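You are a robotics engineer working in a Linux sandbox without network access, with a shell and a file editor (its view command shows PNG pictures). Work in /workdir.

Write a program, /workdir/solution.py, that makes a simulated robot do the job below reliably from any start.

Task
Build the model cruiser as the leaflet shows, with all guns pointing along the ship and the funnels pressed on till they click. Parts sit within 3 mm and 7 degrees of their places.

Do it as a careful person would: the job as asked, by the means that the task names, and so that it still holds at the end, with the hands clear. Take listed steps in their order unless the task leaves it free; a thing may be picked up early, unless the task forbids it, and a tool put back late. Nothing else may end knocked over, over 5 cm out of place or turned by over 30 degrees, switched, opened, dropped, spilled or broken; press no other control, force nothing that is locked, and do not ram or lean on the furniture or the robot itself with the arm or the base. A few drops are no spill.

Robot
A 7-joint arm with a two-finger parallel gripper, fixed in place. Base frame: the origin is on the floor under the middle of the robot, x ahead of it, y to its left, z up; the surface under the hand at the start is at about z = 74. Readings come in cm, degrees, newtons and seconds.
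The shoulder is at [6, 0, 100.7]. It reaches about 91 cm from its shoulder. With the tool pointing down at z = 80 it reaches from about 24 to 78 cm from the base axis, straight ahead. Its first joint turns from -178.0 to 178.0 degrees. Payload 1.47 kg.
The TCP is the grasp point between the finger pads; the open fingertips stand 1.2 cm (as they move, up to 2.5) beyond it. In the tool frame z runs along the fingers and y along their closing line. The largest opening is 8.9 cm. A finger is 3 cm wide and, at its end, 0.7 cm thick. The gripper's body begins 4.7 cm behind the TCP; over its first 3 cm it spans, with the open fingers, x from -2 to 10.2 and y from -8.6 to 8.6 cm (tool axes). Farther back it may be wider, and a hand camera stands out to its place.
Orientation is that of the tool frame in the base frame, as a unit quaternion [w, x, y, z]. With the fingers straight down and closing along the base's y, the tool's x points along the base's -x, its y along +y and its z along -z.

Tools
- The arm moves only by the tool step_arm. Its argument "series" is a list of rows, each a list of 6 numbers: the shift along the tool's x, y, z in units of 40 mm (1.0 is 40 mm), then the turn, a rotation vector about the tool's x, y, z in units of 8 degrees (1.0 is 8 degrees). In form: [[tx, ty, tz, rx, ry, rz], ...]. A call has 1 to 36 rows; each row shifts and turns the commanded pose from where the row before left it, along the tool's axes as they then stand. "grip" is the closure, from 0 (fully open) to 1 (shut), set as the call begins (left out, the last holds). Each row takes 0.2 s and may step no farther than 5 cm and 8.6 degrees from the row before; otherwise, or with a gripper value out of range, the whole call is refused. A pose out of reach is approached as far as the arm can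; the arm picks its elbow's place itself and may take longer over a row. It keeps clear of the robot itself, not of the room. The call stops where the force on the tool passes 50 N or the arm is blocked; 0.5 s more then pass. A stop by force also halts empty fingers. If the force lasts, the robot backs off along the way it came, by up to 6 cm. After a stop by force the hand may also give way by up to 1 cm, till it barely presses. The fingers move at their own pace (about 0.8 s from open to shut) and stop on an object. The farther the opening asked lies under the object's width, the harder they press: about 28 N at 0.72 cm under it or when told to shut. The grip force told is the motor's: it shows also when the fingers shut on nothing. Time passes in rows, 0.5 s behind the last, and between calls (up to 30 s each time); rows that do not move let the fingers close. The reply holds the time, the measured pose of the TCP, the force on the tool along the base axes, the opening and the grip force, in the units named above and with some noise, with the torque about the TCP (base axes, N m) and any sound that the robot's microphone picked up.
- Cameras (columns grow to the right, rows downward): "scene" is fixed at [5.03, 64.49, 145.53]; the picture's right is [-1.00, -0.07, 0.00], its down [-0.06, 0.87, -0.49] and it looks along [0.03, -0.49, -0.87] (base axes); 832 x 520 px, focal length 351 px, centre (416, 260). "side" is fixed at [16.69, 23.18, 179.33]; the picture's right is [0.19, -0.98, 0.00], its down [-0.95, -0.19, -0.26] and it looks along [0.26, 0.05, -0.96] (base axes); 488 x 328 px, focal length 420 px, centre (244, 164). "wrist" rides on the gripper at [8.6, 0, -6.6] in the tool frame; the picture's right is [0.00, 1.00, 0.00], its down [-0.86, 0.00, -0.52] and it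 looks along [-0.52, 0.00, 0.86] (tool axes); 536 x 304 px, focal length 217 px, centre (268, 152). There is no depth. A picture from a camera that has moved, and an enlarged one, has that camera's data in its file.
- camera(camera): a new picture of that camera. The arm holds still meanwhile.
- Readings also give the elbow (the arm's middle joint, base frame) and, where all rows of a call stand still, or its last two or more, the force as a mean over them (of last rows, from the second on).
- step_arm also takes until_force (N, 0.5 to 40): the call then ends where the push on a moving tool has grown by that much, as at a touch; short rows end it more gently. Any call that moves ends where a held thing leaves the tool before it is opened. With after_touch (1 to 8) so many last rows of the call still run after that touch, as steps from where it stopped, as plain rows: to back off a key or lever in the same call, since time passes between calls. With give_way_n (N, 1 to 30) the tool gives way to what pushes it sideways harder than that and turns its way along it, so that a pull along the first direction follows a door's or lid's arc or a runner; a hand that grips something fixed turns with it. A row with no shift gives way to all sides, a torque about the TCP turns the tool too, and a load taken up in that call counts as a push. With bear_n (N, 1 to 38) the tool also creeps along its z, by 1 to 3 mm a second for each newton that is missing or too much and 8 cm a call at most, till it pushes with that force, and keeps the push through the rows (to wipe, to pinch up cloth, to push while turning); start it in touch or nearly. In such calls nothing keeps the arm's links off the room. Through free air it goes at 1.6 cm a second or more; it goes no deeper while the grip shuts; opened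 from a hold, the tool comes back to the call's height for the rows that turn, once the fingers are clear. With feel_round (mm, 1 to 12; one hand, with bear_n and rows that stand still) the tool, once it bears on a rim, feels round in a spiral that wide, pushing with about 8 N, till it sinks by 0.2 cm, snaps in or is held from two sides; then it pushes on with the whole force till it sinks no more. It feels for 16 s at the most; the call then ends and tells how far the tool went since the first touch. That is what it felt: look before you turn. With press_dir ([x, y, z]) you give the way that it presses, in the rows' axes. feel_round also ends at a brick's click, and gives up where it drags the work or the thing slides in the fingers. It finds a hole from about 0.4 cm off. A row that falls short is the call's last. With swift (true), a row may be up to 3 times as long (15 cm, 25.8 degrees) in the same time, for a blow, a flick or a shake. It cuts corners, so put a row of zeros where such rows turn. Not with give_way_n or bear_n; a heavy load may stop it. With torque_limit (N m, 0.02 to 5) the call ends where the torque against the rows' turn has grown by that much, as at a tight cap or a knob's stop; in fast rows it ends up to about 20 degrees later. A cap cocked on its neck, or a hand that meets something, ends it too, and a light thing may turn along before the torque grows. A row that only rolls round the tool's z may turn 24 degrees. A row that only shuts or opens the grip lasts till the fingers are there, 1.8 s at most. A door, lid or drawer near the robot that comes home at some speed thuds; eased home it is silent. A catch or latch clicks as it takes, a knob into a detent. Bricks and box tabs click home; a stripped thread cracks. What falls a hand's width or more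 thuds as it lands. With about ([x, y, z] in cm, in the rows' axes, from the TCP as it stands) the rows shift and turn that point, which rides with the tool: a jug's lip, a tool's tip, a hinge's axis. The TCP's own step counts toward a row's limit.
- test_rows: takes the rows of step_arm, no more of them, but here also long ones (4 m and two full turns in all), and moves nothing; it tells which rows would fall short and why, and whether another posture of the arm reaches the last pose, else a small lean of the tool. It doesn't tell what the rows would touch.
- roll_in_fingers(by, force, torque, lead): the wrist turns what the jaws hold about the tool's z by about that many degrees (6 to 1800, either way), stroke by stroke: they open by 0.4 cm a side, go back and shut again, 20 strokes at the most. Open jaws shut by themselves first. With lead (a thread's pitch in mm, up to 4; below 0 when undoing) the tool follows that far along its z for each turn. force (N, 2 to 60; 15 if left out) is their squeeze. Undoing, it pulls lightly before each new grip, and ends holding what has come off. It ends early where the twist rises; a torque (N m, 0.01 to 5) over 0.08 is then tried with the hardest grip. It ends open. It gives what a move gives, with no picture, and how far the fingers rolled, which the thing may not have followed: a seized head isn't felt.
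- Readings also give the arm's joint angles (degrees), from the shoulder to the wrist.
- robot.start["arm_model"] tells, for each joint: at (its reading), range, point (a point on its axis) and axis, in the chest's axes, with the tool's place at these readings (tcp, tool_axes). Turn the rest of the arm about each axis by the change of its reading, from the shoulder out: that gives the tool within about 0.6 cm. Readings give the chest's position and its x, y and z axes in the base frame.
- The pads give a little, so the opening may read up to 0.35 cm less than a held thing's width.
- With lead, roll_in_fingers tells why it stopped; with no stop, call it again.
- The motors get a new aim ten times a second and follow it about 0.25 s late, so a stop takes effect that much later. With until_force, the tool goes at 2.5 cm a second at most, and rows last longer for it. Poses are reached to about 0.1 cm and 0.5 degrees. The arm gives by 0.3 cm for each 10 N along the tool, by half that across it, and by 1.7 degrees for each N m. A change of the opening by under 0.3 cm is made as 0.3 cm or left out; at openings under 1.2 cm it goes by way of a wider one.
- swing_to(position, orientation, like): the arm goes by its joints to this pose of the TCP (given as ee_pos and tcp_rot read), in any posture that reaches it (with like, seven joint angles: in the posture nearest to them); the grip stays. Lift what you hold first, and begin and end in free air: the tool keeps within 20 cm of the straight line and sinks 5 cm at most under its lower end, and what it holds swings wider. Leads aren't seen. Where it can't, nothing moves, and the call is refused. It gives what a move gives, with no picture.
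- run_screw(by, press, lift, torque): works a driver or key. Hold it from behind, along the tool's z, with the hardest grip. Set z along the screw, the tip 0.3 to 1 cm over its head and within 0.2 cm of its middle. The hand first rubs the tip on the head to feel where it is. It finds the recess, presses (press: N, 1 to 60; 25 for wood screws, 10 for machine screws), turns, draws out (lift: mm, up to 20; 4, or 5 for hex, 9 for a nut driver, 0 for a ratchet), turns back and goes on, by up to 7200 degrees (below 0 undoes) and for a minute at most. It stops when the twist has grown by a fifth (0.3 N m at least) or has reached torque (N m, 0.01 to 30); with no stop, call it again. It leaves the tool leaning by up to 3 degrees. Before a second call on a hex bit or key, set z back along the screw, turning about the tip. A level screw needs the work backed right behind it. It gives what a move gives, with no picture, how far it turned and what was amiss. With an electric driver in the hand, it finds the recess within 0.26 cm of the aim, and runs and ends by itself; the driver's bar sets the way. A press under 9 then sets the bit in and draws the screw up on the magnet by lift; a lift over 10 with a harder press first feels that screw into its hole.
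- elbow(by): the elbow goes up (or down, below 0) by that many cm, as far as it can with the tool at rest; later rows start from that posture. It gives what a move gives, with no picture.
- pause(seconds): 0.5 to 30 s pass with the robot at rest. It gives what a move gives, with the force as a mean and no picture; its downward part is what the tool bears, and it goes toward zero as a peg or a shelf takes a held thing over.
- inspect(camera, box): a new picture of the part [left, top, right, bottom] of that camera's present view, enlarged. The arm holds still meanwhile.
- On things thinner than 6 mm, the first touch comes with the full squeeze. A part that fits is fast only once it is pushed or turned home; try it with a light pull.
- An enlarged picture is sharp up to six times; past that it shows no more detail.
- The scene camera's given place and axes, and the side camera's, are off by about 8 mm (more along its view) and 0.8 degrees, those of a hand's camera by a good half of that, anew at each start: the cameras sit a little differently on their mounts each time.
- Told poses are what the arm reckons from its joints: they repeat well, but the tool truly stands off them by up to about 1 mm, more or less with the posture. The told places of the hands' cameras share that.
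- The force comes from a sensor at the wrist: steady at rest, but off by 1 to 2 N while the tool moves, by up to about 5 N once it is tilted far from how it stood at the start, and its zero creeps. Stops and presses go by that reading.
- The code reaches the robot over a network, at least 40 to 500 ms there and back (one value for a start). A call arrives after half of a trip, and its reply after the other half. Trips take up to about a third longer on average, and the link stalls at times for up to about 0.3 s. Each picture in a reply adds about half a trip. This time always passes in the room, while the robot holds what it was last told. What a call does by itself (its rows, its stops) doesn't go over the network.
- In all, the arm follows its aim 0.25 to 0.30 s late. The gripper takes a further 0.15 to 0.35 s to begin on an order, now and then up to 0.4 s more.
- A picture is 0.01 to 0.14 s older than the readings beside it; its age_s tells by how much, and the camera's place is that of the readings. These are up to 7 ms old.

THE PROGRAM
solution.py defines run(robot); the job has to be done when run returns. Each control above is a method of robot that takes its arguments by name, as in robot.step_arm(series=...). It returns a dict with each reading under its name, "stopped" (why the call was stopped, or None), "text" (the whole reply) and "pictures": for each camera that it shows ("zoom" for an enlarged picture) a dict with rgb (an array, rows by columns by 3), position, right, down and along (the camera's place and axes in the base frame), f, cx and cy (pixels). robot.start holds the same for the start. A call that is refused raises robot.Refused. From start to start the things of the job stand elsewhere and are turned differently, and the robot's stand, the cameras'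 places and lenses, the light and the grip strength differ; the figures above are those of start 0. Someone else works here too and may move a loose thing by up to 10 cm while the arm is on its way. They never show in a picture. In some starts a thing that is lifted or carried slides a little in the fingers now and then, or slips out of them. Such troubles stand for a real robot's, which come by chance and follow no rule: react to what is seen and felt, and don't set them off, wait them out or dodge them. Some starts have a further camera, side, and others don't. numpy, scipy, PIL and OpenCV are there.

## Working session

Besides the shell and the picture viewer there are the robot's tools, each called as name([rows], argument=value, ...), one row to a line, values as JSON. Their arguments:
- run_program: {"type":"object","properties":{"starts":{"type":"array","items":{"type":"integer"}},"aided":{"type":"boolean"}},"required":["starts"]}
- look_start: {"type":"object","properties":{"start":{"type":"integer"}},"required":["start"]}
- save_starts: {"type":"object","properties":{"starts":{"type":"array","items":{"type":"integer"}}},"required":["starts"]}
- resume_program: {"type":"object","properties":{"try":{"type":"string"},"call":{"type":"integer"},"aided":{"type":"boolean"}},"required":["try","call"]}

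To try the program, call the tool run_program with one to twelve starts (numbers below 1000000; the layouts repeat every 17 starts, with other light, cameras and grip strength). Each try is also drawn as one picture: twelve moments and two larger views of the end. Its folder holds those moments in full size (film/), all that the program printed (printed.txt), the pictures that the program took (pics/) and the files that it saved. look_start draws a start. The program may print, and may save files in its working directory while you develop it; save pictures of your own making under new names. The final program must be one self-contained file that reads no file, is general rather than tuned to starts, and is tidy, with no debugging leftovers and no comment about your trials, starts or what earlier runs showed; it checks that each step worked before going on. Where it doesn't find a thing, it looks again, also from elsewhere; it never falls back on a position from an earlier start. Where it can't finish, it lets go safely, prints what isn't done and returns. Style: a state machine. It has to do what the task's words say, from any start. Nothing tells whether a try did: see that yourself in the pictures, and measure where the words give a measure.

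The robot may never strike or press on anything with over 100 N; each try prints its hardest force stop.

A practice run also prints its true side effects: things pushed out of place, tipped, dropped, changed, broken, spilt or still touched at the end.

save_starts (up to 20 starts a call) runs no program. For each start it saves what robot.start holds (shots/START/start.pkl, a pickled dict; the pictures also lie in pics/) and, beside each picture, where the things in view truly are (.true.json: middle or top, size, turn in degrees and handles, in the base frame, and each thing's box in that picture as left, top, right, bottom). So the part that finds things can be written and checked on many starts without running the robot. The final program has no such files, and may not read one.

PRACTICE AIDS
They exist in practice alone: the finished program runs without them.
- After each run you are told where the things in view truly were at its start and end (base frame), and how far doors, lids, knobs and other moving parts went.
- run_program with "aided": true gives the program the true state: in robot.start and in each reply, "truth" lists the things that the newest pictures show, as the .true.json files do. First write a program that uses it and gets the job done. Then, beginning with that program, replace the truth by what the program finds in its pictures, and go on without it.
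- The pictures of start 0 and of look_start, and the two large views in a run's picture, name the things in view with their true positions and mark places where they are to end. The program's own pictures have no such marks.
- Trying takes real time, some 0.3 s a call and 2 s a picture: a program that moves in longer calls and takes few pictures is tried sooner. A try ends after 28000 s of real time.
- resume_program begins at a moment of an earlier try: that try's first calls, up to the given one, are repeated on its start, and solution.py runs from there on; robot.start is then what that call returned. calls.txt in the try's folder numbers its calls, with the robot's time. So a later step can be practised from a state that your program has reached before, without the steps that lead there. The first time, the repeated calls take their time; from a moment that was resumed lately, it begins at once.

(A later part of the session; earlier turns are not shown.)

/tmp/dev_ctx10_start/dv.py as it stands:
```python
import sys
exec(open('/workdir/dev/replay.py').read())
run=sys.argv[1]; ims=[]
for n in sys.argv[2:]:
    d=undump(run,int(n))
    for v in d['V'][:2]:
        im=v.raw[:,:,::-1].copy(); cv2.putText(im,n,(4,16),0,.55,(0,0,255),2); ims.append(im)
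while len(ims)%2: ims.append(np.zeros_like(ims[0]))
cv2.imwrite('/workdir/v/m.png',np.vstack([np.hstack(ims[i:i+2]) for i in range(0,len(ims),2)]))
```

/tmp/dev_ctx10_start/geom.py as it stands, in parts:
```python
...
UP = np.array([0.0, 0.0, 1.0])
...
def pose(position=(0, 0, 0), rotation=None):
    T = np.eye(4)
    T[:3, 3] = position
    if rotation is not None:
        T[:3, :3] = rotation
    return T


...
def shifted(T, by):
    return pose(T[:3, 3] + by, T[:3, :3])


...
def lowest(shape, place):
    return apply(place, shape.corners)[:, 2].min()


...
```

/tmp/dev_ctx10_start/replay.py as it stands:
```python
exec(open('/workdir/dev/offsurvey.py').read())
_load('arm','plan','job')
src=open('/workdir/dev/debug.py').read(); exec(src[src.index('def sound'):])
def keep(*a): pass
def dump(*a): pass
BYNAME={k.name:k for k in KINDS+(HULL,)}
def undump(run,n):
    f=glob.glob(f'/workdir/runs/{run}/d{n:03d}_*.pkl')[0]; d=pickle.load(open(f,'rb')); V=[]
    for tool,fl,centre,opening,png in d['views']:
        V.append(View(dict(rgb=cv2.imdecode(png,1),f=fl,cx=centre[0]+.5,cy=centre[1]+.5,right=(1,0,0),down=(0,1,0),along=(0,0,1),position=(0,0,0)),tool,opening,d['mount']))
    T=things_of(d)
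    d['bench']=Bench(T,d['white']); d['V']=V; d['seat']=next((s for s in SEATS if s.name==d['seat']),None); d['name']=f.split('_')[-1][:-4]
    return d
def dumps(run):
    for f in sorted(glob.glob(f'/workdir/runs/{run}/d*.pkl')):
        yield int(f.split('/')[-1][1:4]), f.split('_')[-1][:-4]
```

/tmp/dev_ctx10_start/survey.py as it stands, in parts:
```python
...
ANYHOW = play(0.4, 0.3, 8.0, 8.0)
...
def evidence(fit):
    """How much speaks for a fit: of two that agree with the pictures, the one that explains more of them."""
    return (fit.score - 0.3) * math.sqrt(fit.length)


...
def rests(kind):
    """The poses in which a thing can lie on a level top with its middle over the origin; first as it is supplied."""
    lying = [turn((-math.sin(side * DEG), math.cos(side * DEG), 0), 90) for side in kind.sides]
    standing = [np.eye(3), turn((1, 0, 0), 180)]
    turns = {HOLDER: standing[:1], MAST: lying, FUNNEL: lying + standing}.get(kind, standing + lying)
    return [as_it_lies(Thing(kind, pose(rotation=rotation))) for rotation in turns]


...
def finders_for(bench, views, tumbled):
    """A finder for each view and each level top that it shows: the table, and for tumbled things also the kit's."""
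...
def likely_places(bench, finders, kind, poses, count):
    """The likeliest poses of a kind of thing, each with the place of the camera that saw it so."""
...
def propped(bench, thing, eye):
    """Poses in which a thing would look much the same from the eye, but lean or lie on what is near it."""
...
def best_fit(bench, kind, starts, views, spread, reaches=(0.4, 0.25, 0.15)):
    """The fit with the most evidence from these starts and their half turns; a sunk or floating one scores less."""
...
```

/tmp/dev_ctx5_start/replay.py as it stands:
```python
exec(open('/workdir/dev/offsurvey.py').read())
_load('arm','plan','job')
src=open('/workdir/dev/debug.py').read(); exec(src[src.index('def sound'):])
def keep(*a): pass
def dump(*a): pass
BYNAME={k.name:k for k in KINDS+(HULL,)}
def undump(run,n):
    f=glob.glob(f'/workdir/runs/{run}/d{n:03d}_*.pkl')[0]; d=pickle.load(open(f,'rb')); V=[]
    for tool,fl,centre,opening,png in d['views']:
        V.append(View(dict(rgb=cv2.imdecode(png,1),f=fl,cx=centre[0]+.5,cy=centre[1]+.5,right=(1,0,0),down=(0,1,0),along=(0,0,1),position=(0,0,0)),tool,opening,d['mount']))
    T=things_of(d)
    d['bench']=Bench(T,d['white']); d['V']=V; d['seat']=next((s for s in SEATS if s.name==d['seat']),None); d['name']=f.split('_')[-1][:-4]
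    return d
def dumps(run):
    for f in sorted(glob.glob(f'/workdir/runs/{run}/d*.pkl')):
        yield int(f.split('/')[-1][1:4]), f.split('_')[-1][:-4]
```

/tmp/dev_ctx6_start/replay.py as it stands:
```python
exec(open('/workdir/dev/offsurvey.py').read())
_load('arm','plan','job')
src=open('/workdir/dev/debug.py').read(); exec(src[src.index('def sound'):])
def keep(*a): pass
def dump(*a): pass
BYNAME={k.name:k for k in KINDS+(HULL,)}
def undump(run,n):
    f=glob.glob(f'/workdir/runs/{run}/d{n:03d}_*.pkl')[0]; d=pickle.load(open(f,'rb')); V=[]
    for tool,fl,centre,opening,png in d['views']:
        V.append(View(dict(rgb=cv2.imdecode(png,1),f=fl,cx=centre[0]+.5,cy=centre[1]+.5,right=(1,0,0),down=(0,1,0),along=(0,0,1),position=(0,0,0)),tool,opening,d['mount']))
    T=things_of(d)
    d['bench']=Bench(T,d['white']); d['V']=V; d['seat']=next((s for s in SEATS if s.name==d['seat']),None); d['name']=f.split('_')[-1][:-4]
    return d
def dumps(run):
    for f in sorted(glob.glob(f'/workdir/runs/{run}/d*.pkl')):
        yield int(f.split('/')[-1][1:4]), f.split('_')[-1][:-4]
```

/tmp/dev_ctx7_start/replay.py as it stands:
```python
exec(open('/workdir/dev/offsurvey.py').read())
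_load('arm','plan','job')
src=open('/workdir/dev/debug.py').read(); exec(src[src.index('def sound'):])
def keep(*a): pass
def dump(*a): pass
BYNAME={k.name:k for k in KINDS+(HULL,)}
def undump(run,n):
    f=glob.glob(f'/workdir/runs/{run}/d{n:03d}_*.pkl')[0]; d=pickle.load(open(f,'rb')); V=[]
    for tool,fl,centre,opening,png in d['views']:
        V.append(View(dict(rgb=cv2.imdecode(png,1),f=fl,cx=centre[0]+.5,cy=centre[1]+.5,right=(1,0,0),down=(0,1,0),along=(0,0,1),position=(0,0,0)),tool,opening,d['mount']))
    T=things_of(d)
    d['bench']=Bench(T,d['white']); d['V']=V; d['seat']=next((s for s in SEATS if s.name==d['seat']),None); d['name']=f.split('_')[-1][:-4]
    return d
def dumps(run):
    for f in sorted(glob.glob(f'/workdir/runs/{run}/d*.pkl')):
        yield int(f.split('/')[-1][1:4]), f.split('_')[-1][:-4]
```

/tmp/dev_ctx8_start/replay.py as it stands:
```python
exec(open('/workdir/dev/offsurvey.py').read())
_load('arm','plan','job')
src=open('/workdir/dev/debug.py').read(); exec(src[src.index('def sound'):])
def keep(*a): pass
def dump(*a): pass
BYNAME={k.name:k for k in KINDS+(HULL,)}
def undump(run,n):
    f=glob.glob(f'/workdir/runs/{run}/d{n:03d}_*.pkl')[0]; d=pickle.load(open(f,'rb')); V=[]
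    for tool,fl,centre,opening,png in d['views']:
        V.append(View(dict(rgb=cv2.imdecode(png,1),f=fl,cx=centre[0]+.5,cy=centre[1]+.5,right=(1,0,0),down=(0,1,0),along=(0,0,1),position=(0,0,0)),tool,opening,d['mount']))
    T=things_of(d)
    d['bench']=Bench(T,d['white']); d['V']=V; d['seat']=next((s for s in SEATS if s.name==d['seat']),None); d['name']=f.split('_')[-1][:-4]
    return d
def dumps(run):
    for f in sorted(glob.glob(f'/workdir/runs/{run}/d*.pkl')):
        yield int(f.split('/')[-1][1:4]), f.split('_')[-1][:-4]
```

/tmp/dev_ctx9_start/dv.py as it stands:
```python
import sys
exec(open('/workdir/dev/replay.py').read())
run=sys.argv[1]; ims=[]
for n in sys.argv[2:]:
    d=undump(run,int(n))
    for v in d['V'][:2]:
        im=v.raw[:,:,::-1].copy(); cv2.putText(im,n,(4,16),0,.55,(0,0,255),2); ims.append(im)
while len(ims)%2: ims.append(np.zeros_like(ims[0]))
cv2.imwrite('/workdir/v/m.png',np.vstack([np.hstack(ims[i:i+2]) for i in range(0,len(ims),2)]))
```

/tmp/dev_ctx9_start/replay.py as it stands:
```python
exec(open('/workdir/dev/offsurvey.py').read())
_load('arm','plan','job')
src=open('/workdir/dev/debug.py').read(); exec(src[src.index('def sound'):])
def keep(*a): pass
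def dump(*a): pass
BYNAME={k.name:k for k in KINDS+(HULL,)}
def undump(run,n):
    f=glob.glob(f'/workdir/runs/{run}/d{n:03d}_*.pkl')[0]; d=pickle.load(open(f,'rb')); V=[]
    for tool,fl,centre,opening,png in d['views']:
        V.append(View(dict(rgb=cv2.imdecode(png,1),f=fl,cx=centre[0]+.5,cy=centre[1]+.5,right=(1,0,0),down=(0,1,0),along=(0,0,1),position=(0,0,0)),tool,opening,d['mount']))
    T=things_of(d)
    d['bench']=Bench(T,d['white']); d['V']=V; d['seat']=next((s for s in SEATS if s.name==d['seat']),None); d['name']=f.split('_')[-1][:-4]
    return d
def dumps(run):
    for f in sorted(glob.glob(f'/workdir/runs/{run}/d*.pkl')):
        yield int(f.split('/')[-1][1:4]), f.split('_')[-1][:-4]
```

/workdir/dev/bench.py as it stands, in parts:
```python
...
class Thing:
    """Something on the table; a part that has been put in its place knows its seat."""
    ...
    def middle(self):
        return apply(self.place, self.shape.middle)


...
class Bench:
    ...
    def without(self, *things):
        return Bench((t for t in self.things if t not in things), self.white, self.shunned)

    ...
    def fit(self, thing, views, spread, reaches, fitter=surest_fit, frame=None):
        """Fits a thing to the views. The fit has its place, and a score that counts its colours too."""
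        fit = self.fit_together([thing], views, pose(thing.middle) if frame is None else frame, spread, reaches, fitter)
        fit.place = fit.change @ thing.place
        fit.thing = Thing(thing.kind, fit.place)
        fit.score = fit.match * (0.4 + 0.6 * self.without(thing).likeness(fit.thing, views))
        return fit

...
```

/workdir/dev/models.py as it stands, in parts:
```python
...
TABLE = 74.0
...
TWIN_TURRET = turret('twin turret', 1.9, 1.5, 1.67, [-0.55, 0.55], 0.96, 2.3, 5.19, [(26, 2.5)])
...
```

```bash
cd /workdir && python3 dev/dv.py 037_start101 25 && cat dev/models.py
```

```text
# ---------------------------------------------------------------- the kit
# A part's frame has its origin in the middle of its foot, z up and x toward the stern.

TABLE = 74.0
DECK = 7.0  # above the table

# Where the pads may close: the closing line's heading, its middle (x, y), the width there,
# the range of z that they may touch, and how much worse it is than the plainest grip.
# A rough grip is given in a frame of its own, and touches the part skew cm to either side of its line.
Grip = collections.namedtuple('Grip', 'heading middle width span cost skew frame', defaults=(0.0, np.eye(4)))

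# The paints as logarithms against white: least and most lightness, red over green, blue over green.
# They hold for a top; a wall looks darker and warmer by WALL_SHADE. Of black, only the lightness counts.
PAINTS = {'white': (-0.7, 0.3, 0.03, -0.05), 'cream': (-0.8, 0.2, 0.11, -0.13), 'grey': (-1.3, -0.25, 0.07, 0.02),
          'wood': (-1.25, -0.2, 0.28, -0.37), 'yellow': (-1.35, -0.1, 0.36, -0.84), 'red': (-1.8, -0.5, 0.62, -0.38),
          'black': (-4.0, -1.2, 0.0, 0.0)}
WALL_SHADE = np.array([-0.9, -0.5, 0.07, -0.1])


class Kind:
    """A sort of thing.

    folds: in how many turns about z it looks the same; lead: the height of what it goes onto;
    sides: the headings of the sides on which it can lie.
    """

    def __init__(self, name, shape, grips=(), folds=1, lead=0.0, sides=(0,)):
        self.name, self.shape, self.grips, self.folds, self.lead, self.sides = name, shape, grips, folds, lead, sides


def oval(a, b):
    points = circle(1.0, 16).round(9)
    return np.sign(points) * np.abs(points) ** 0.8 * (a, b)


def stud(a, b, low, high, chamfer, place=None):
    return Solid([(rectangle(a, b), 0), (rectangle(a, b), low), (rectangle(a - chamfer, b - chamfer), high)],
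                 place, 'grey')


def peg(x, y, z=0.0):
    return lathe([(0.24, 0), (0.24, 0.4), (0.125, 0.6)], pose((x, y, z)), 'grey', 12)


def hole(outline):
    return mark(outline, 0, facing=-1, paint='black')


def all_round(width, span):
    return [Grip(a, (0, 0), width, span, 0.0) for a in range(0, 180, 15)]


def turret(name, a, b, height, guns, gun_height, mantlet, muzzle, slants):
    body, mouth = oval(a, b), gun_height + muzzle * math.sin(2 * DEG)
    solids = [prism(body, 0, height, paint='grey')]
    for y in guns:
        gun = pose((0, y, gun_height), turn((0, 1, 0), -88))
        solids += [lathe([(0.3, a - 0.1), (0.24, mantlet)], gun, n=12),
                   lathe([(0.18, mantlet), (0.125, muzzle)], gun, n=12),
                   lathe([(0.21, 0), (0.21, 0.16)], pose((0.2, y, height)), 'grey', 12)]
    grips = [Grip(90, (0, 0), 2 * b, (0, height), 0.0),
             Grip(0, ((a - muzzle) / 2, 0), a + muzzle, (mouth - 0.22, mouth + 0.22), 6.0, 0.2)]
    for slant, cost in slants:
        width = np.ptp(body @ (math.sin(slant * DEG), math.cos(slant * DEG)))
        grips += [Grip(90 + side * slant, (0, 0), width, (0, height), cost) for side in (-1, 1)]
    return Kind(name, Shape(solids, [hole(circle(0.28, 12))]), grips, 1, 0.6, (0, 90, 270))


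def lifeboat():
    quarter = [(2.66, 0), (2.13, 0.4), (1.46, 0.625), (0.71, 0.758)]
    rim = mirrored(quarter + [(0, 0.795)] + [(-x, y) for x, y in quarter[::-1]])
    solids = [prism(rim * (0.98, 0.985), 0, 1.08, paint='red'),
              Solid([(rim * (0.99, 1), 1.08), (rim, 1.19), (rim * (0.76, 0.06), 1.5)], paint='cream')]
    grips = [Grip(90, (0, 0), 1.6, (0, 1.2), 0.0), Grip(0, (0, 0), 5.3, (0, 1.2), 3.0)]
    return Kind('lifeboat', Shape(solids, [hole(rectangle(0.95, 0.25))]), grips, 2, 0.4, (90,))


def deckhouse():
    def outline(inset):
        end = [(11.17 - inset, 0.55 - 0.3 * inset), (10.79 - 0.7 * inset, 1.25 - 0.65 * inset),
               (10.19 - 0.45 * inset, 1.94 - inset)]
        return mirrored(end + [(-x, y) for x, y in end[::-1]])

    solids = [prism(outline(0), 0, 2.19, paint='white', top='wood'), stud(0.7, 0.8, 0.35, 0.5, 0.1, pose((-8.6, 0, 2.19))),
              prism(rectangle(0.76, 0.9), 0, 0.56, pose((9.65, 0, 2.19)))]
    solids += [lathe([(0.69, 0), (0.69, 0.44), (0.58, 0.6)], pose((x, 0, 2.19)), 'grey') for x in FUNNEL_SEATS]
    grips = [Grip(90, (x, 0), 3.88, (0, 2.19), abs(x)) for x in (0, -4.7, 4.7)]
    grips += [Grip(90, (0, 0), 3.88, (1.4, 2.19), 1.0)]  # above the boats
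    grips += [Grip(0, (x + 2.25, 0), 5.88, (2.25, 2.7), 7.0) for x in FUNNEL_SEATS[:2]]  # across two funnel stubs
    marks = [mark(outline(0.138), 2.19)] + [hole(circle(0.28, 12) + (x, 0)) for x in (-7, 8.5)]
    return Kind('deckhouse', Shape(solids, marks, 0.2), grips, 1, 0.6, (90, 270))


def bridge():
    def outline(inset):
        return mirrored([(1.6 - inset, 2.6 - inset), (-0.4 + 0.42 * inset, 2.6 - inset),
                         (-1.9 + inset, 1.0 - 0.42 * inset)])

    solids = [prism(outline(0), 0, 1.59, paint='white', top='wood'), stud(0.4, 0.7, 0.35, 0.5, 0.1, pose((0, 0, 1.59)))]
    grips = [Grip(0, (-0.15, 0), 3.5, (0, 1.59), 0.0), Grip(90, (0.4, 0), 5.2, (0, 1.59), 0.3)]
    marks = [mark(outline(0.138), 1.59), mark(rectangle(0.73, 0.83), 0, facing=-1)]
    return Kind('bridge', Shape(solids, marks), grips, 1, 0.5, (0, 90, 137, 180, 223, 270))


def wheelhouse():
    solids = [prism(rectangle(1.0, 1.3), 0, 1.6, paint='red'),
              prism(rectangle(1.08, 1.38), 1.6, 1.7, paint='white')]
    grips = [Grip(0, (0, 0), 2.14, (0, 1.7), 0.0), Grip(90, (0, 0), 2.74, (0, 1.7), 0.2)]
    return Kind('wheelhouse', Shape(solids, [hole(rectangle(0.43, 0.73))]), grips, 2, 0.5, (0, 90))


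def funnel():
    solids = [lathe([(1.2, 0), (1.2, 4.4)], paint='yellow', n=32),
              lathe([(1.24, 4.4), (1.24, 5.4)], paint='black', n=32)]
    marks = [mark(circle(0.73), 0, facing=-1), mark(circle(1.04), 5.4)]
    return Kind('funnel', Shape(solids, marks), all_round(2.4, (1.8, 4.0)), 24, 0.6)


def mast():
    solids = [lathe([(0.24, 0), (0.345, 0.2), (0.345, 8.2)], paint='yellow', n=16),
              lathe([(0.19, 8.2), (0.19, 11.6), (0.07, 12.2)], paint='black', n=16)]
    return Kind('mast', Shape(solids), all_round(0.69, (5.8, 8.2)), 24, 1.6)


def lookout_tub():
    solids = [lathe([(0.77, 0), (1.1, 0.22), (1.1, 1.23)], paint='white')]
    marks = [mark(circle(0.235, 12), 1.0, paint='black'), hole(circle(0.235, 12))]
    return Kind('lookout tub', Shape(solids, marks), all_round(2.15, (0.22, 1.23)), 24, 4.0)


def hull():
    half = [(25.1, 0), (24.9, 0.55), (24.5, 1.02), (24, 1.43), (23, 2.02), (22, 2.47), (21, 2.82), (20, 3.13),
            (18, 3.58), (16, 3.91), (14, 4.15), (12, 4.33), (8, 4.53), (4, 4.61), (0, 4.62), (-4, 4.6),
            (-8, 4.47), (-10, 4.33), (-12, 4.14), (-14, 3.85), (-16, 3.47), (-18, 2.98), (-20, 2.36),
            (-21, 1.99), (-22, 1.58), (-23, 1.13), (-24, 0.62), (-25.1, 0)]
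    solids = [prism(mirrored(half), -4.0, 0, paint='wood', seen=False), peg(-7, 0), peg(8.5, 0),
              prism(mirrored([(21, 2.82), (12, 4.33), (-8, 4.47), (-21, 1.99)]), -DECK, -4.0, seen=False),
              box((-21.85, -5.05, -DECK), (21.85, 5.05, 1.1 - DECK))]  # the stand, which bow and stern overhang
    marks = [mark(mirrored(half), 0)]
    for side in (-1, 1):
        solids += [peg(-8, 3.3 * side), peg(8, 3.3 * side), peg(17.6 * side, 0, 0.4),
                   stud(0.9, 0.21, 0.28, 0.4, 0.1, pose((0, 3.4 * side, 0))),
                   lathe([(1.6, 0), (1.6, 0.4)], pose((17.6 * side, 0, 0)), 'white', 32),
                   lathe([(0.7, 0), (0.7, 1.6)], pose((13.1 * side, 0, 0)), 'yellow')]
        marks.append(mark(circle(0.365), 1.6, pose((13.1 * side, 0, 0))))
    return Kind('hull', Shape(solids, marks, 0.25))


def holder():
    solids = [prism(rectangle(2.1, 4.35), 0, 0.3), prism(rectangle(1.8, 4.0), 0.3, 2.5, paint='wood')]
    return Kind('mast holder', Shape(solids, spacing=0.2), folds=2)


FUNNEL_SEATS = (-3.5, 1.0, 5.5)
FUNNEL_LYING = 1.125  # the height of its axis
MAST_HOLES = (pose((0, -2.4, 0.4)), pose((0, 2.4, 0.4)))
SMALL_TURRET = turret('small turret', 1.1, 0.95, 1.45, [0], 0.85, 1.5, 3.2, [(28, 1.5)])
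TWIN_TURRET = turret('twin turret', 1.9, 1.5, 1.67, [-0.55, 0.55], 0.96, 2.3, 5.19, [(26, 2.5)])
LIFEBOAT, DECKHOUSE, BRIDGE, WHEELHOUSE = lifeboat(), deckhouse(), bridge(), wheelhouse()
FUNNEL, MAST, TUB, HULL, HOLDER = funnel(), mast(), lookout_tub(), hull(), holder()
TURRETS = (SMALL_TURRET, TWIN_TURRET)
KINDS = (DECKHOUSE, HOLDER, SMALL_TURRET, LIFEBOAT, TWIN_TURRET, BRIDGE, WHEELHOUSE, FUNNEL, MAST, TUB)

# The leaflet's steps: each seat is a kind of part, the seat or hull that it stands on, and where.
Seat = collections.namedtuple('Seat', 'name kind base offset')
SEATS = [
    Seat('fore small turret, port', SMALL_TURRET, 'hull', flat(-8, -3.3, 0)),
    Seat('fore small turret, starboard', SMALL_TURRET, 'hull', flat(-8, 3.3, 0)),
    Seat('aft small turret, port', SMALL_TURRET, 'hull', flat(8, -3.3, 0, 180)),
    Seat('aft small turret, starboard', SMALL_TURRET, 'hull', flat(8, 3.3, 0, 180)),
    Seat('port lifeboat', LIFEBOAT, 'hull', flat(0, -3.4, 0)),
    Seat('starboard lifeboat', LIFEBOAT, 'hull', flat(0, 3.4, 0)),
    Seat('fore twin turret', TWIN_TURRET, 'hull', flat(-17.6, 0, 0.4)),
    Seat('aft twin turret', TWIN_TURRET, 'hull', flat(17.6, 0, 0.4, 180)),
    Seat('deckhouse', DECKHOUSE, 'hull', flat(0, 0, 0)),
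    Seat('bridge', BRIDGE, 'deckhouse', flat(-8.6, 0, 2.19)),
    Seat('wheelhouse', WHEELHOUSE, 'bridge', flat(0, 0, 1.59)),
    Seat('fore funnel', FUNNEL, 'deckhouse', flat(FUNNEL_SEATS[0], 0, 2.19)),
    Seat('middle funnel', FUNNEL, 'deckhouse', flat(FUNNEL_SEATS[1], 0, 2.19)),
    Seat('aft funnel', FUNNEL, 'deckhouse', flat(FUNNEL_SEATS[2], 0, 2.19)),
    Seat('fore mast', MAST, 'hull', flat(-13.1, 0, 0)),
    Seat('aft mast', MAST, 'hull', flat(13.1, 0, 0)),
    Seat('fore lookout tub', TUB, 'fore mast', flat(0, 0, 8.2)),
    Seat('aft lookout tub', TUB, 'aft mast', flat(0, 0, 8.2)),
]
```

View /workdir/v/m.png

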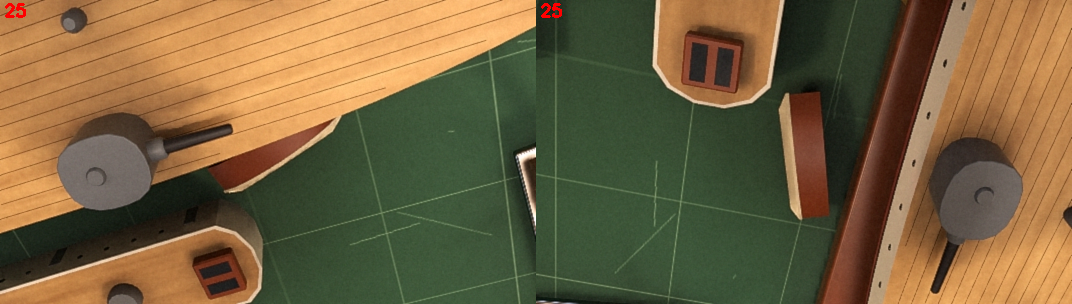

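```bash
cd /workdir && cat dev/bench.py; cat dev/vis.py
```

```text
# ---------------------------------------------------------------- the bench

SWELL = 0.015  # how much fatter or thinner than they are things may look
ROOM, SWING = 1.5, 2.4  # kept round the hand on its way: empty, and with a part that may slide in it


def play(sideways, up, tilt, twist):
    """How far a thing may be off its supposed pose, in cm and degrees, as the spread of a fit."""
    return sideways, sideways, up, tilt, tilt, twist


class Thing:
    """Something on the table; a part that has been put in its place knows its seat."""

    def __init__(self, kind, place):
        self.kind, self.shape, self.place, self.seat = kind, kind.shape, place, None
        self.may_wait = False  # whether it is known that it need not be fetched before its turn
        self.shoved = False  # whether it has been moved out of another part's way

    @property
    def middle(self):
        return apply(self.place, self.shape.middle)


def obstacle(place, *solids):
    return Thing(Kind('obstacle', Shape(solids)), place)


class Bench:
    """The things as they were last seen, and the room that they leave for the arm."""

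    def __init__(self, things=(), white=None, shunned=()):
        self.things, self.white = list(things), white
        self.shunned = shunned  # (kind, the hand's orientation on it) of the grasps that have not worked

    def without(self, *things):
        return Bench((t for t in self.things if t not in things), self.white, self.shunned)

    def plus(self, *things):
        return Bench(self.things + list(things), self.white, self.shunned)

    def of_kind(self, kind):
        return [t for t in self.things if t.kind is kind]

    @property
    def hull(self):
        return self.of_kind(HULL)[0]

    def gap(self, shape, place, within):
        """The distance of a placed shape from the nearest thing, as far as it is under within."""
        local = apply(inv(place), np.reshape([t.middle for t in self.things], (-1, 3)))
        apart = np.linalg.norm(local - local.clip(shape.low, shape.high), axis=1) - [t.shape.radius for t in self.things]
        for k in np.argsort(apart):
            if within <= 0 or apart[k] > within:
                break
            within = gap_between(shape, place, self.things[k].shape, self.things[k].place, within)
        return within

    def bedding(self, thing):
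        """The gap between a thing's edges and what is nearest to them; below 0 if it is sunk into something."""
        points = apply(thing.place, thing.shape.cloud)
        near = [t for t in self.things if t.kind.name != 'obstacle'
                and np.linalg.norm(t.middle - thing.middle) < t.shape.radius + thing.shape.radius + 2]
        return min([points[:, 2].min() - TABLE] + [t.shape.gap(apply(inv(t.place), points), 2.0) for t in near])

    def overlaps(self, thing):
        """Whether another loose part or a part of the ship already takes up this thing's room."""
        core = apply(thing.place, (thing.shape.cloud + thing.shape.middle) / 2)
        return any(t.shape.gap(apply(inv(t.place), core), 0.1) < -0.05 for t in self.things
                   if t.kind.grips or t.kind is HOLDER and thing.kind is not MAST)

    def clearance(self, tool, opening, load=None, within=ROOM):
        """The least gap round the hand and its load (a shape and its pose in the hand); it may graze the table."""
        for shape, place in [(hand(opening), tool)] + ([(load[0], tool @ load[1])] if load else []):
            within = self.gap(shape, place, min(within, lowest(shape, place) - TABLE + 0.1))
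        return within

    def arm_clear(self, tools):
        """Whether the wrist and the forearm keep off the table and all things, for each tool pose."""
        arm = Posture(tools)
        shares = np.linspace(0, 0.8, 7)[:, None, None]
        balls = np.concatenate([[arm.flange], arm.wrist + shares * (arm.elbow - arm.wrist)])
        lowest = balls[..., 2].min(0) - LINK_RADIUS
        clear = lowest > TABLE + 2
        for thing in self.things:
            if thing.middle[2] + thing.shape.radius > lowest.min():
                local = apply(inv(thing.place), balls.reshape(-1, 3))
                gaps = np.min([solid.gap(local) for solid in thing.shape.solids], 0)
                clear &= gaps.reshape(len(balls), -1).min(0) > LINK_RADIUS
        return clear

    def route(self, start, goal, opening, load=None, rooms=(ROOM,)):
        """Tool poses from one polar pose to another: up, across with the first of the rooms that can be had, and down."""
        def clear(way, margin):
            poses = [from_polar(values) for values in way]
            return not poses or (self.arm_clear(poses).all() and
                                 all(self.clearance(T, opening, load, margin) >= margin for T in poses))

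        def rising_late(way, room):
            """The way kept down till it has to rise, so that a part that slips does not fall far."""
            height = start[2]
            for values in way[:-1]:
                lower = (np.r_[values[:2], z, values[3:]] for z in np.arange(height, values[2], 1.5))
                height = values[2] = next((low for low in lower if np.isfinite(Posture(from_polar(low)).strain[0])
                                           and clear([low], room)), values)[2]
            for k in reversed(range(len(way) - 1)):
                way[k][2] = max(way[k][2], way[k + 1][2] - 2.5)
            return way

        ends = [self.clearance(from_polar(end), opening, load) for end in (start, goal)]
        if ends[1] <= 0:
            return None
        short = np.abs(goal - start) @ (1, 1, 0, 0.2, 0.2, 0.2) < 5
        rooms = [min(0.8 * min(ends), ROOM)] if short else rooms
        for room, lift in itertools.product(rooms, (0, 1.5, 3, 5, 7.5, 10, 13, 17, 22, 28)):
            for inward in [(0, 0)] + [(0, 8)] * bool(load and not short) + [(8, 8)] * (lift > 3):
                high = np.array([start, goal])
                high[:, 1], high[:, 2] = high[:, 1] - inward, max(start[2], goal[2]) + lift
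                high = drawn_in(high)
                across, down = joined(*high), joined(high[1], goal)
                if clear(across, room) and clear(down, min(0.8 * ends[1], 0.6 + inward[1])) \
                        and clear(joined(start, high[0]), min(0.8 * ends[0] - 0.05, 0.6)):
                    across = rising_late([high[0]] + across, room) if load and not inward[0] else [high[0]] + across
                    return [from_polar(values) for values in joined(start, across[0]) + across[1:] + down]
        return None

    def in_view(self, thing, tool, opening):
        """The share of a thing's edges that the hand's camera would have in sight.

        It counts less for a mast seen from its end, and nothing for a turret whose muzzle is hidden.
        """
        camera = tool @ CAMERA
        own = thing.shape.points[thing.shape.visible(apply(inv(thing.place), camera[:3, 3]))]
        own = own[::1 + len(own) // 60]
        points = apply(thing.place, own)
        seen = apply(inv(camera), points)
        shown = (np.abs(seen[:, :2]) < seen[:, 2:] * (1.15, 0.66)).all(1)
        for shape, place in [(hand(opening, False), tool)] + [(t.shape, t.place) for t in self.things if t is not thing]:
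            shown &= ~shape.hides(apply(inv(place), camera[:3, 3]), apply(inv(place), points))
        if thing.kind in TURRETS:
            return shown.mean() * (shown[own[:, 0] < thing.shape.low[0] + 1.2].sum() > 1)
        aslant = np.linalg.norm(np.cross(thing.place[:3, 2], unit(thing.middle - camera[:3, 3])))
        return shown.mean() * (min(aslant / 0.4, 1) if thing.kind is MAST else 1)

    def viewpoint(self, point, distance, twist, lean, opening=WIDEST, thing=None):
        """A free tool pose whose camera looks at the point, as near to this twist and lean as may be."""
        poses, costs = [], []
        for a, b in itertools.product(range(-165, 166, 15), (-30, -15, 0, 10, 20, 30)):
            T = hand_pose((0, 0, 0), heading(point - SHOULDER) + 180 + a, b)
            camera = T @ CAMERA
            poses.append(shifted(T, point - distance * unit(camera[:3, 2] - 0.15 * camera[:3, 1]) - camera[:3, 3]))
            costs.append(abs(a - twist) / 30 + abs(b - lean) / 10)
        costs = costs + Posture(poses).strain + np.where(self.arm_clear(poses), 0, np.inf)
        for share, k in itertools.product((0.7, 0.35), np.argsort(costs)[:np.isfinite(costs).sum()]):
            if (not thing or self.in_view(thing, poses[k], opening) > share) and self.clearance(poses[k], opening) >= ROOM:
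                return poses[k]
        return None

    def likeness(self, thing, views):
        """How well, from 0 to 1, the colours where a thing would show agree with its paints."""
        agreements, weights = [0.7], [8.0]
        for view in views if self.white is not None else ():
            for paint, colour, area, upward in view.paints(thing, self.things):
                (red, green, blue), wall = np.log(colour / self.white), min(1.2 * (1 - upward), 1)
                least, most, redness, blueness = PAINTS[paint] + wall * WALL_SHADE
                light = (red + green + blue) / 3
                off = np.array([light - np.clip(light, least, most), red - green - redness, blue - green - blueness])
                off /= np.array([0.2, 0.15, 0.19]) * (1 + 0.4 * wall)
                agreements.append(math.exp(-0.5 * np.sum(off[:1 if paint == 'black' else 3] ** 2)))
                weights.append(math.sqrt(area) * (2.2 - wall))
        return float(np.average(agreements, weights=weights))

    def fit(self, thing, views, spread, reaches, fitter=surest_fit, frame=None):
        """Fits a thing to the views. The fit has its place, and a score that counts its colours too."""
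        fit = self.fit_together([thing], views, pose(thing.middle) if frame is None else frame, spread, reaches, fitter)
        fit.place = fit.change @ thing.place
        fit.thing = Thing(thing.kind, fit.place)
        fit.score = fit.match * (0.4 + 0.6 * self.without(thing).likeness(fit.thing, views))
        return fit

    def fit_together(self, things, views, frame, spread, reaches, fitter=surest_fit):
        """Fits things to the views as one body that shifts and turns in a frame. The fit has the change of its pose."""
        sightings = [view.sighting(t.shape, t.place, self.without(t).things) for view in views for t in things]

        def model(values):
            change = frame @ nudge(values[:6]) @ inv(frame)
            changes = {view: inv(view.camera) @ change @ view.camera for view in views}
            return [Sighting(s.view, s.shape, changes[s.view] @ s.place, s.blockers, values[6]) for s in sightings]

        fit = fitter(model, spread + (SWELL,), reaches)
        fit.change = frame @ nudge(fit.values[:6]) @ inv(frame)
        return fit


# ---------------------------------------------------------------- seeing

class View:
    """A picture with its camera's pose as told and as corrected; for the hand's camera also the hand's state."""

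    def __init__(self, picture, tool=None, opening=None, mount=np.eye(4)):
        u, _, v = np.linalg.svd(np.c_[picture['right'], picture['down'], picture['along']])
        self.told = pose(picture['position'], u @ v) if tool is None else tool @ CAMERA
        self.tool, self.opening = tool, opening
        self.raw = np.asarray(picture['rgb'])  #DEV
        self.f = float(picture['f'])
        self.centre = np.array([picture['cx'], picture['cy']], float) - 0.5
        self.image = cv2.GaussianBlur(np.asarray(picture['rgb'], np.float32), (0, 0), 0.7)
        self.size = np.array(self.image.shape[1::-1])
        self.remount(mount)

    def remount(self, mount):
        self.camera = self.told @ mount
        self.fingers = [] if self.opening is None else [(hand(self.opening, False), inv(CAMERA @ mount))]

    def pixels(self, points):
        """Where points of the camera's frame show."""
        return self.centre + self.f * points[..., :2] / np.maximum(points[..., 2:], 0.5)

    def holds(self, pixels, margin=2.0):
        return ((pixels >= margin) & (pixels <= self.size - 1 - margin)).all(-1)

    def shows(self, points, margin=2.0):
        points = apply(inv(self.camera), points)
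        return self.holds(self.pixels(points), margin) & (points[..., 2] > 2)

    def colours(self, pixels):
        pixels = np.asarray(pixels, np.float32)
        grid = pixels.reshape(len(pixels), -1, 2)
        found = cv2.remap(self.image, grid, None, cv2.INTER_LINEAR, borderMode=cv2.BORDER_REPLICATE)
        return found.reshape(pixels.shape[:-1] + (3,))

    def edges_across(self, pixels, normals, reach, keep=3):
        """The offsets and the strengths (0 to 1) of the clearest edges along each normal."""
        steps = np.arange(-reach - 2, reach + 3)
        sideways = normals[:, ::-1] * (1, -1)
        grid = (pixels[:, None, None] + steps[:, None, None] * normals[:, None, None]
                + np.array([-2.0, 0.0, 2.0])[:, None] * sideways[:, None, None])
        profile = self.colours(grid).mean(2)
        slope = np.linalg.norm(profile[:, 2:] - profile[:, :-2], axis=2)
        left, middle, right = slope[:, :-2], slope[:, 1:-1], slope[:, 2:]
        contrast = middle / (5.0 + 0.07 * profile[:, 2:-2].mean(2))
        contrast[(middle < left) | (middle <= right)] = 0
        places = steps[2:-2] + (0.5 * (left - right) / np.minimum(left - 2 * middle + right, -1e-6)).clip(-1, 1)
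        best = np.argsort(-contrast, axis=1)[:, :keep]
        contrast = np.take_along_axis(contrast, best, 1)
        return np.take_along_axis(places, best, 1), contrast ** 3 / (1 + contrast ** 3)

    def sighting(self, shape, place, others=()):
        back = inv(self.camera)
        return Sighting(self, shape, back @ place, self.fingers + [(t.shape, back @ t.place) for t in others])

    def unhidden(self, things):
        """A mask of the pixels that neither the hand nor these things take up."""
        mask = np.ones(self.image.shape[:2], np.uint8)
        for shape, place in self.fingers + [(t.shape, inv(self.camera) @ t.place) for t in things]:
            for corners in (apply(place, solid.corners) for solid in shape.solids):
                if corners[:, 2].min() > 0.5:
                    cv2.fillConvexPoly(mask, cv2.convexHull(self.pixels(corners).round().astype(np.int32)), 0)
        return mask

    def paints(self, thing, others=()):
        """(paint, colour, area in pixels, how far it faces upward) for each patch of a thing that is in sight."""
        shape, sighting = thing.shape, self.sighting(thing.shape, thing.place, others)
        points, faces = (np.concatenate([patch[k] for patch in shape.patches]) for k in (1, 2))
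        which = np.repeat(np.arange(len(shape.patches)), [len(patch.points) for patch in shape.patches])
        eye, seen = inv(sighting.place)[:3, 3], apply(sighting.place, points)
        areas = (faces * unit(eye - points)).sum(1)
        keep = areas > 0.25 * np.linalg.norm(faces, axis=1)
        keep[keep] = ~shape.hides(eye, points[keep]) & sighting.unblocked(seen[keep])
        colours, areas = self.colours(self.pixels(seen)) + 4, areas * (self.f / seen[:, 2]) ** 2
        found = [(patch.paint, keep & (which == k)) for k, patch in enumerate(shape.patches)]
        return [(paint, np.median(colours[own], axis=0), areas[own].sum(), np.median(unit(faces[own]) @ thing.place[2, :3]))
                for paint, own in found if areas[own].sum() > 8]


class Sighting:
    """A shape in a view, with its pose in the camera's frame.

    blockers are the shapes, with such poses, that may hide it; swell is by how much blur makes it look fatter.
    """

    def __init__(self, view, shape, place, blockers=(), swell=0.0):
        self.view, self.shape, self.place, self.blockers, self.swell = view, shape, place, blockers, swell

    def points(self, index):
        return apply(self.place, self.shape.points[index] + self.swell * self.shape.outward[index])

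    def unblocked(self, points):
        """Which points of the camera's frame are in the picture, with no blocker before them."""
        keep = self.view.holds(self.view.pixels(points), 3) & (points[:, 2] > 2)
        for shape, place in self.blockers:
            back = inv(place)
            if keep.any():
                keep[keep] = ~shape.hides(back[:3, 3], apply(back, points[keep]))
        return keep

    def pixels(self, index):
        return self.view.pixels(self.points(index))

    def samples(self):
        """The edge points in sight: indices, pixels, normals, lengths (px) and pixels per cm."""
        index = self.shape.visible(inv(self.place)[:3, 3])
        index = index[self.unblocked(apply(self.place, self.shape.points[index]))]
        points = self.points(index)
        pixels = self.view.pixels(points)
        run = (self.view.pixels(points + 0.01 * self.shape.tangents[index] @ self.place[:3, :3].T) - pixels) / 0.01
        lengths = np.linalg.norm(run, axis=1) * self.shape.lengths[index]
        return index, pixels, unit(run)[:, ::-1] * (1, -1), lengths, self.view.f / points[:, 2]


class Fit:
    """Values that bring the edges of shapes onto those in the pictures.

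    model(values) gives the sightings; spread is how far each value is expected to lie from 0;
    reaches are the distances (cm) within which edges are looked for, round by round.
    Of the length (cm) of the edges that are in sight, the share match is found in the pictures.
    """

    def __init__(self, model, spread, reaches):
        self.spread, self.values = np.asarray(spread, float), np.zeros(len(spread))
        self.match = self.length = 0.0
        for reach in reaches:
            self.improve(model, reach)

    def improve(self, model, reach):
        sightings = model(self.values)
        moved = [model(self.values + 1e-3 * e) for e in np.eye(len(self.values))]
        rows = []
        for k, sighting in enumerate(sightings):
            index, pixels, normals, lengths, scale = sighting.samples()
            if len(index):
                slopes = np.stack([((m[k].pixels(index) - pixels) * normals).sum(1) / 1e-3 for m in moved], 1)
                span = int(np.clip(reach * np.median(scale), 3, 60))
                offsets, strengths = sighting.view.edges_across(pixels, normals, span, 3 if span < 12 else 5)
                pad = ((0, 0), (0, 5 - offsets.shape[1]))
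                rows.append((slopes, np.pad(offsets, pad), np.pad(strengths, pad), lengths, scale,
                             np.full(len(index), span)))
        if not rows:
            self.match = self.length = 0.0
            return
        slopes, offsets, strengths, lengths, scale, span = map(np.concatenate, zip(*rows))
        noise = np.hypot(0.6, 0.012 * scale)
        step = np.zeros(len(self.values))
        for share in (0.6, 0.6, 0.5, 0.4, 0.3, 0.3, 0.2, 0.2):
            width = np.maximum(share * span, noise)
            left = offsets - (slopes @ step)[:, None]
            odds = strengths * np.exp(-0.5 * (left / width[:, None]) ** 2)
            odds /= odds.sum(1, keepdims=True) + 0.25
            weight = lengths / (15.0 * noise * width)
            normal = (slopes * (weight * odds.sum(1))[:, None]).T @ slopes + np.diag(self.spread ** -2)
            pull = slopes.T @ (weight * (odds * offsets).sum(1)) - self.values / self.spread ** 2
            step = np.linalg.solve(normal, pull)
        self.values = self.values + step
        left = offsets - (slopes @ step)[:, None]
        found = (strengths * np.exp(-0.5 * (left / (1.6 * noise[:, None])) ** 2)).max(1)
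        self.length = float((lengths / scale).sum())
        self.match = float((found * lengths / scale).sum() / self.length)


def surest_fit(model, spread, reaches):
    """The better of two fits: one that looks far for its edges, and one that trusts where it starts."""
    far, near = Fit(model, spread, reaches), Fit(model, spread, reaches[len(reaches) // 2:] + reaches[-1:])
    return far if far.match > near.match else near


class Finder:
    """Looks for shapes in a view by the directions of their edges, on level planes over a region."""

    LAYER = 0.4

    def __init__(self, view, frame, low, high, scale, known=()):
        self.view, self.frame, self.low, self.scale = view, frame, np.array(low, float), scale
        self.size = [fft.next_fast_len(int(n)) for n in (np.array(high) - low)[::-1] * scale]
        self.grid = self.low + np.moveaxis(np.indices(self.size)[::-1], 0, -1) / scale
        self.mask = cv2.erode(view.unhidden(known), np.ones((5, 5), np.uint8), borderValue=0)
        self.fields = {}

    def field(self, layer):
        """The spectrum of the edges' doubled angles on one plane."""
        if layer not in self.fields:
            plane = np.dstack([self.grid, np.full(self.size, layer * self.LAYER)])
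            points = apply(inv(self.view.camera) @ self.frame, plane)
            pixels = self.view.pixels(points).astype(np.float32)
            usable = (cv2.remap(self.mask, pixels, None, cv2.INTER_NEAREST) > 0) & (points[..., 2] > 2)
            depth = np.median(points[usable][:, 2]) if usable.any() else 1e3
            picture = cv2.GaussianBlur(self.view.image, (0, 0), max(0.3, 0.4 * self.view.f / depth / self.scale))
            level = np.sqrt(cv2.remap(picture, pixels, None, cv2.INTER_LINEAR, borderMode=cv2.BORDER_REPLICATE))
            down, across = np.gradient(level, axis=(0, 1))
            real, imaginary, energy = (cv2.GaussianBlur(a.sum(2), (0, 0), 0.7) for a in
                                       (across ** 2 - down ** 2, 2 * across * down, across ** 2 + down ** 2))
            field = (real + 1j * imaginary) / (energy + 0.25) * usable
            self.fields[layer] = fft.fft2(field.astype(np.complex64))
        return self.fields[layer]

    def best(self, shape, rest, yaws, count, within=np.inf):
        """The best (score, pose) for a shape that has the pose rest, turned by one of the yaws."""
        index = shape.visible(apply(inv(rest), (0, 0, 1e4)))
        points, run = apply(rest, shape.points[index]), shape.tangents[index] @ rest[:3, :3].T
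        weights = -(run[:, 0] + 1j * run[:, 1]) ** 2 * shape.lengths[index]
        weights /= np.abs(weights).sum()
        layers = np.round(points[:, 2] / self.LAYER).astype(int)
        used = [k for k in set(layers) if np.abs(weights[layers == k]).sum() > 0.06]
        layers = np.array(used)[np.abs(layers[:, None] - used).argmin(1)]
        top, top_yaw = np.zeros(self.size, np.float32), np.zeros(self.size)
        for yaw in yaws:
            spin = np.exp(1j * yaw * DEG)
            spots = (points[:, 0] + 1j * points[:, 1]) * spin * self.scale
            cells = np.round([spots.imag, spots.real]).astype(int) % np.array(self.size)[:, None]
            spectrum = 0
            for layer in used:
                template = np.zeros(self.size, np.complex64)
                np.add.at(template, tuple(cells[:, layers == layer]), weights[layers == layer] * spin ** 2)
                spectrum = spectrum + self.field(layer) * fft.fft2(template).conj()
            score = fft.ifft2(spectrum).real
            top_yaw[score > top] = yaw
            top = np.maximum(top, score)
        top[np.linalg.norm(self.grid, axis=2) > within] = 0
        peaks = np.argwhere((top == ndimage.maximum_filter(top, int(1.5 * self.scale) | 1)) & (top > 0.08))
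        peaks = sorted(map(tuple, peaks), key=lambda cell: -top[cell])[:count]
        return [(float(top[cell]), self.frame @ flat(*self.grid[cell], 0, top_yaw[cell]) @ rest) for cell in peaks]
```

```bash
cd /workdir && cat > /tmp/any.py <<'E'
exec(open('/workdir/dev/replay.py').read())
import time
d=undump('037_start100',56); bench=d['bench']; V=d['V']; kind=TWIN_TURRET
for t in bench.things: print(t.kind.name,t.middle.round(1),t.seat and t.seat.name)
c=np.array([49.28,25.63,75.22])
t0=time.time(); fits=[]
R=Rotation.random(300,random_state=1).as_matrix()
for r in R:
    place=pose(rotation=r); th=Thing(kind,place); place=shifted(place,c-th.middle)
    low=lowest(kind.shape,place)
    if low<TABLE: place=shifted(place,(TABLE-low)*UP)
    f=bench.fit(Thing(kind,place),V,ANYHOW,(0.9,0.5,0.3),Fit); fits.append(f)
print(time.time()-t0)
fits.sort(key=lambda f:-evidence(f))
for f in fits[:8]:
    g=best_fit(bench,kind,[f.place],V,ANYHOW)
    print(round(f.score,2),round(f.match,2),'->',round(g.score,2),round(g.match,2),round(evidence(g),2),g.thing.middle.round(2),g.place[2,:3].round(2))
E
python3 /tmp/any.py
```

```text
hull [50.6 40.4 78.3] None
obstacle [64.9 62.  87.2] None
obstacle [89.7  1.1 88. ] None
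deckhouse [38.5 33.1 75.4] None
mast holder [65.4  9.4 75.3] None
mast [64.6  7.1 80.5] None
mast [66.2 11.6 80.5] None
funnel [25.4 22.1 75.2] None
funnel [50.2 14.6 75.2] None
wheelhouse [31.7 30.  74.8] None
bridge [ 8.4 41.  75. ] None
lookout tub [14.5 37.7 74.6] None
funnel [52.8  2.4 75.2] None
lookout tub [19.7 28.1 74.6] None
small turret [42.2 45.1 81.8] fore small turret, port
small turret [47.1 49.4 81.8] fore small turret, starboard
small turret [54.  31.4 81.8] aft small turret, port
lifeboat [48.  38.2 81.7] port lifeboat
lifeboat [53.1 42.7 81.7] starboard lifeboat
twin turret [38.  55.  82.3] fore twin turret
18.85967445373535
0.64 0.71 -> 0.65 0.71 3.35 [49.13 25.54 75.66] [ 0.03 -0.8  -0.6 ]
0.64 0.71 -> 0.65 0.71 3.36 [49.13 25.54 75.66] [ 0.03 -0.8  -0.6 ]
0.49 0.54 -> 0.5 0.54 1.96 [49.26 25.56 75.87] [0.08 0.06 1.  ]
0.48 0.53 -> 0.5 0.54 1.96 [49.26 25.56 75.86] [0.08 0.06 0.99]
0.48 0.52 -> 0.48 0.52 1.76 [49.28 25.55 75.94] [-0.06 -0.1  -0.99]
0.47 0.51 -> 0.48 0.53 1.81 [49.2  25.53 75.82] [ 0.01 -0.21  0.98]
0.44 0.49 -> 0.46 0.51 1.57 [49.31 25.67 75.36] [ 0.21 -0.77 -0.6 ]
0.42 0.46 -> 0.49 0.54 1.89 [49.27 25.55 75.91] [0.04 0.09 1.  ]
```

```bash
cd /workdir && cat > /tmp/any2.py <<'E'
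exec(open('/workdir/dev/replay.py').read())
import time
for n in (56,57,58,59,63):
    d=undump('037_start100',n); bench=d['bench']; V=d['V']; kind=TWIN_TURRET
    bench=bench.without(*[t for t in bench.things if t.kind is kind and not t.seat])
    t0=time.time()
    finders=finders_for(bench,V,True)
    hits=likely_places(bench,finders,kind,rests(kind),10)
    print(n,time.time()-t0)
    for k,(th,eye) in enumerate(hits):
        f=best_fit(bench,kind,[th.place],V,ANYHOW)
        if np.linalg.norm(th.middle-(49.2,25.5,75.7))<3:
            g=best_fit(bench,kind,[th.place]+propped(bench,th,eye),V,ANYHOW,(1.0,0.6,0.35,0.2,0.15))
            print(k,th.middle.round(1),th.place[2,:3].round(1),round(evidence(f),2),'->',round(evidence(g),2),g.place[2,:3].round(2))
        else: print(k,round(evidence(f),2),end='; ')
    print()
E
python3 /tmp/any2.py
```

```text
56 6.819951057434082
0 -1.14; 1 -1.29; 2 -1.29; 3 -1.11; 4 -1.13; 5 -0.0; 6 -1.21; 7 [49.2 25.6 74.9] [ 0.  0. -1.] 1.11 -> 3.35 [ 0.02 -0.79 -0.62]
8 -1.4; 9 -1.74; 
57 9.945681095123291
0 -0.77; 1 -0.48; 2 -0.42; 3 0.4; 4 -0.3; 5 -0.82; 6 -0.53; 7 -0.92; 8 -0.35; 9 -0.29; 
58 13.714536905288696
0 -0.32; 1 -0.26; 2 0.1; 3 0.57; 4 -0.37; 5 -2.36; 6 -0.41; 7 [49.4 25.8 74.9] [ 0.  0. -1.] 0.6 -> 2.99 [ 0.02 -0.79 -0.62]
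8 -0.06; 9 -1.12; 
59 13.97455906867981
0 -0.62; 1 -0.32; 2 -0.13; 3 0.3; 4 -0.07; 5 -0.54; 6 -0.37; 7 -2.58; 8 [47.8 25.5 77.7] [-0. -1.  0.] -0.26 -> 0.13 [ 0.39 -0.92 -0.08]
9 -0.63; 
63 3.9519901275634766
0 0.17; 1 -0.77; 2 -0.68; 3 0.2; 4 -0.8; 5 -0.37; 6 -0.68; 7 -0.56; 8 -0.0; 9 -0.0; 
```

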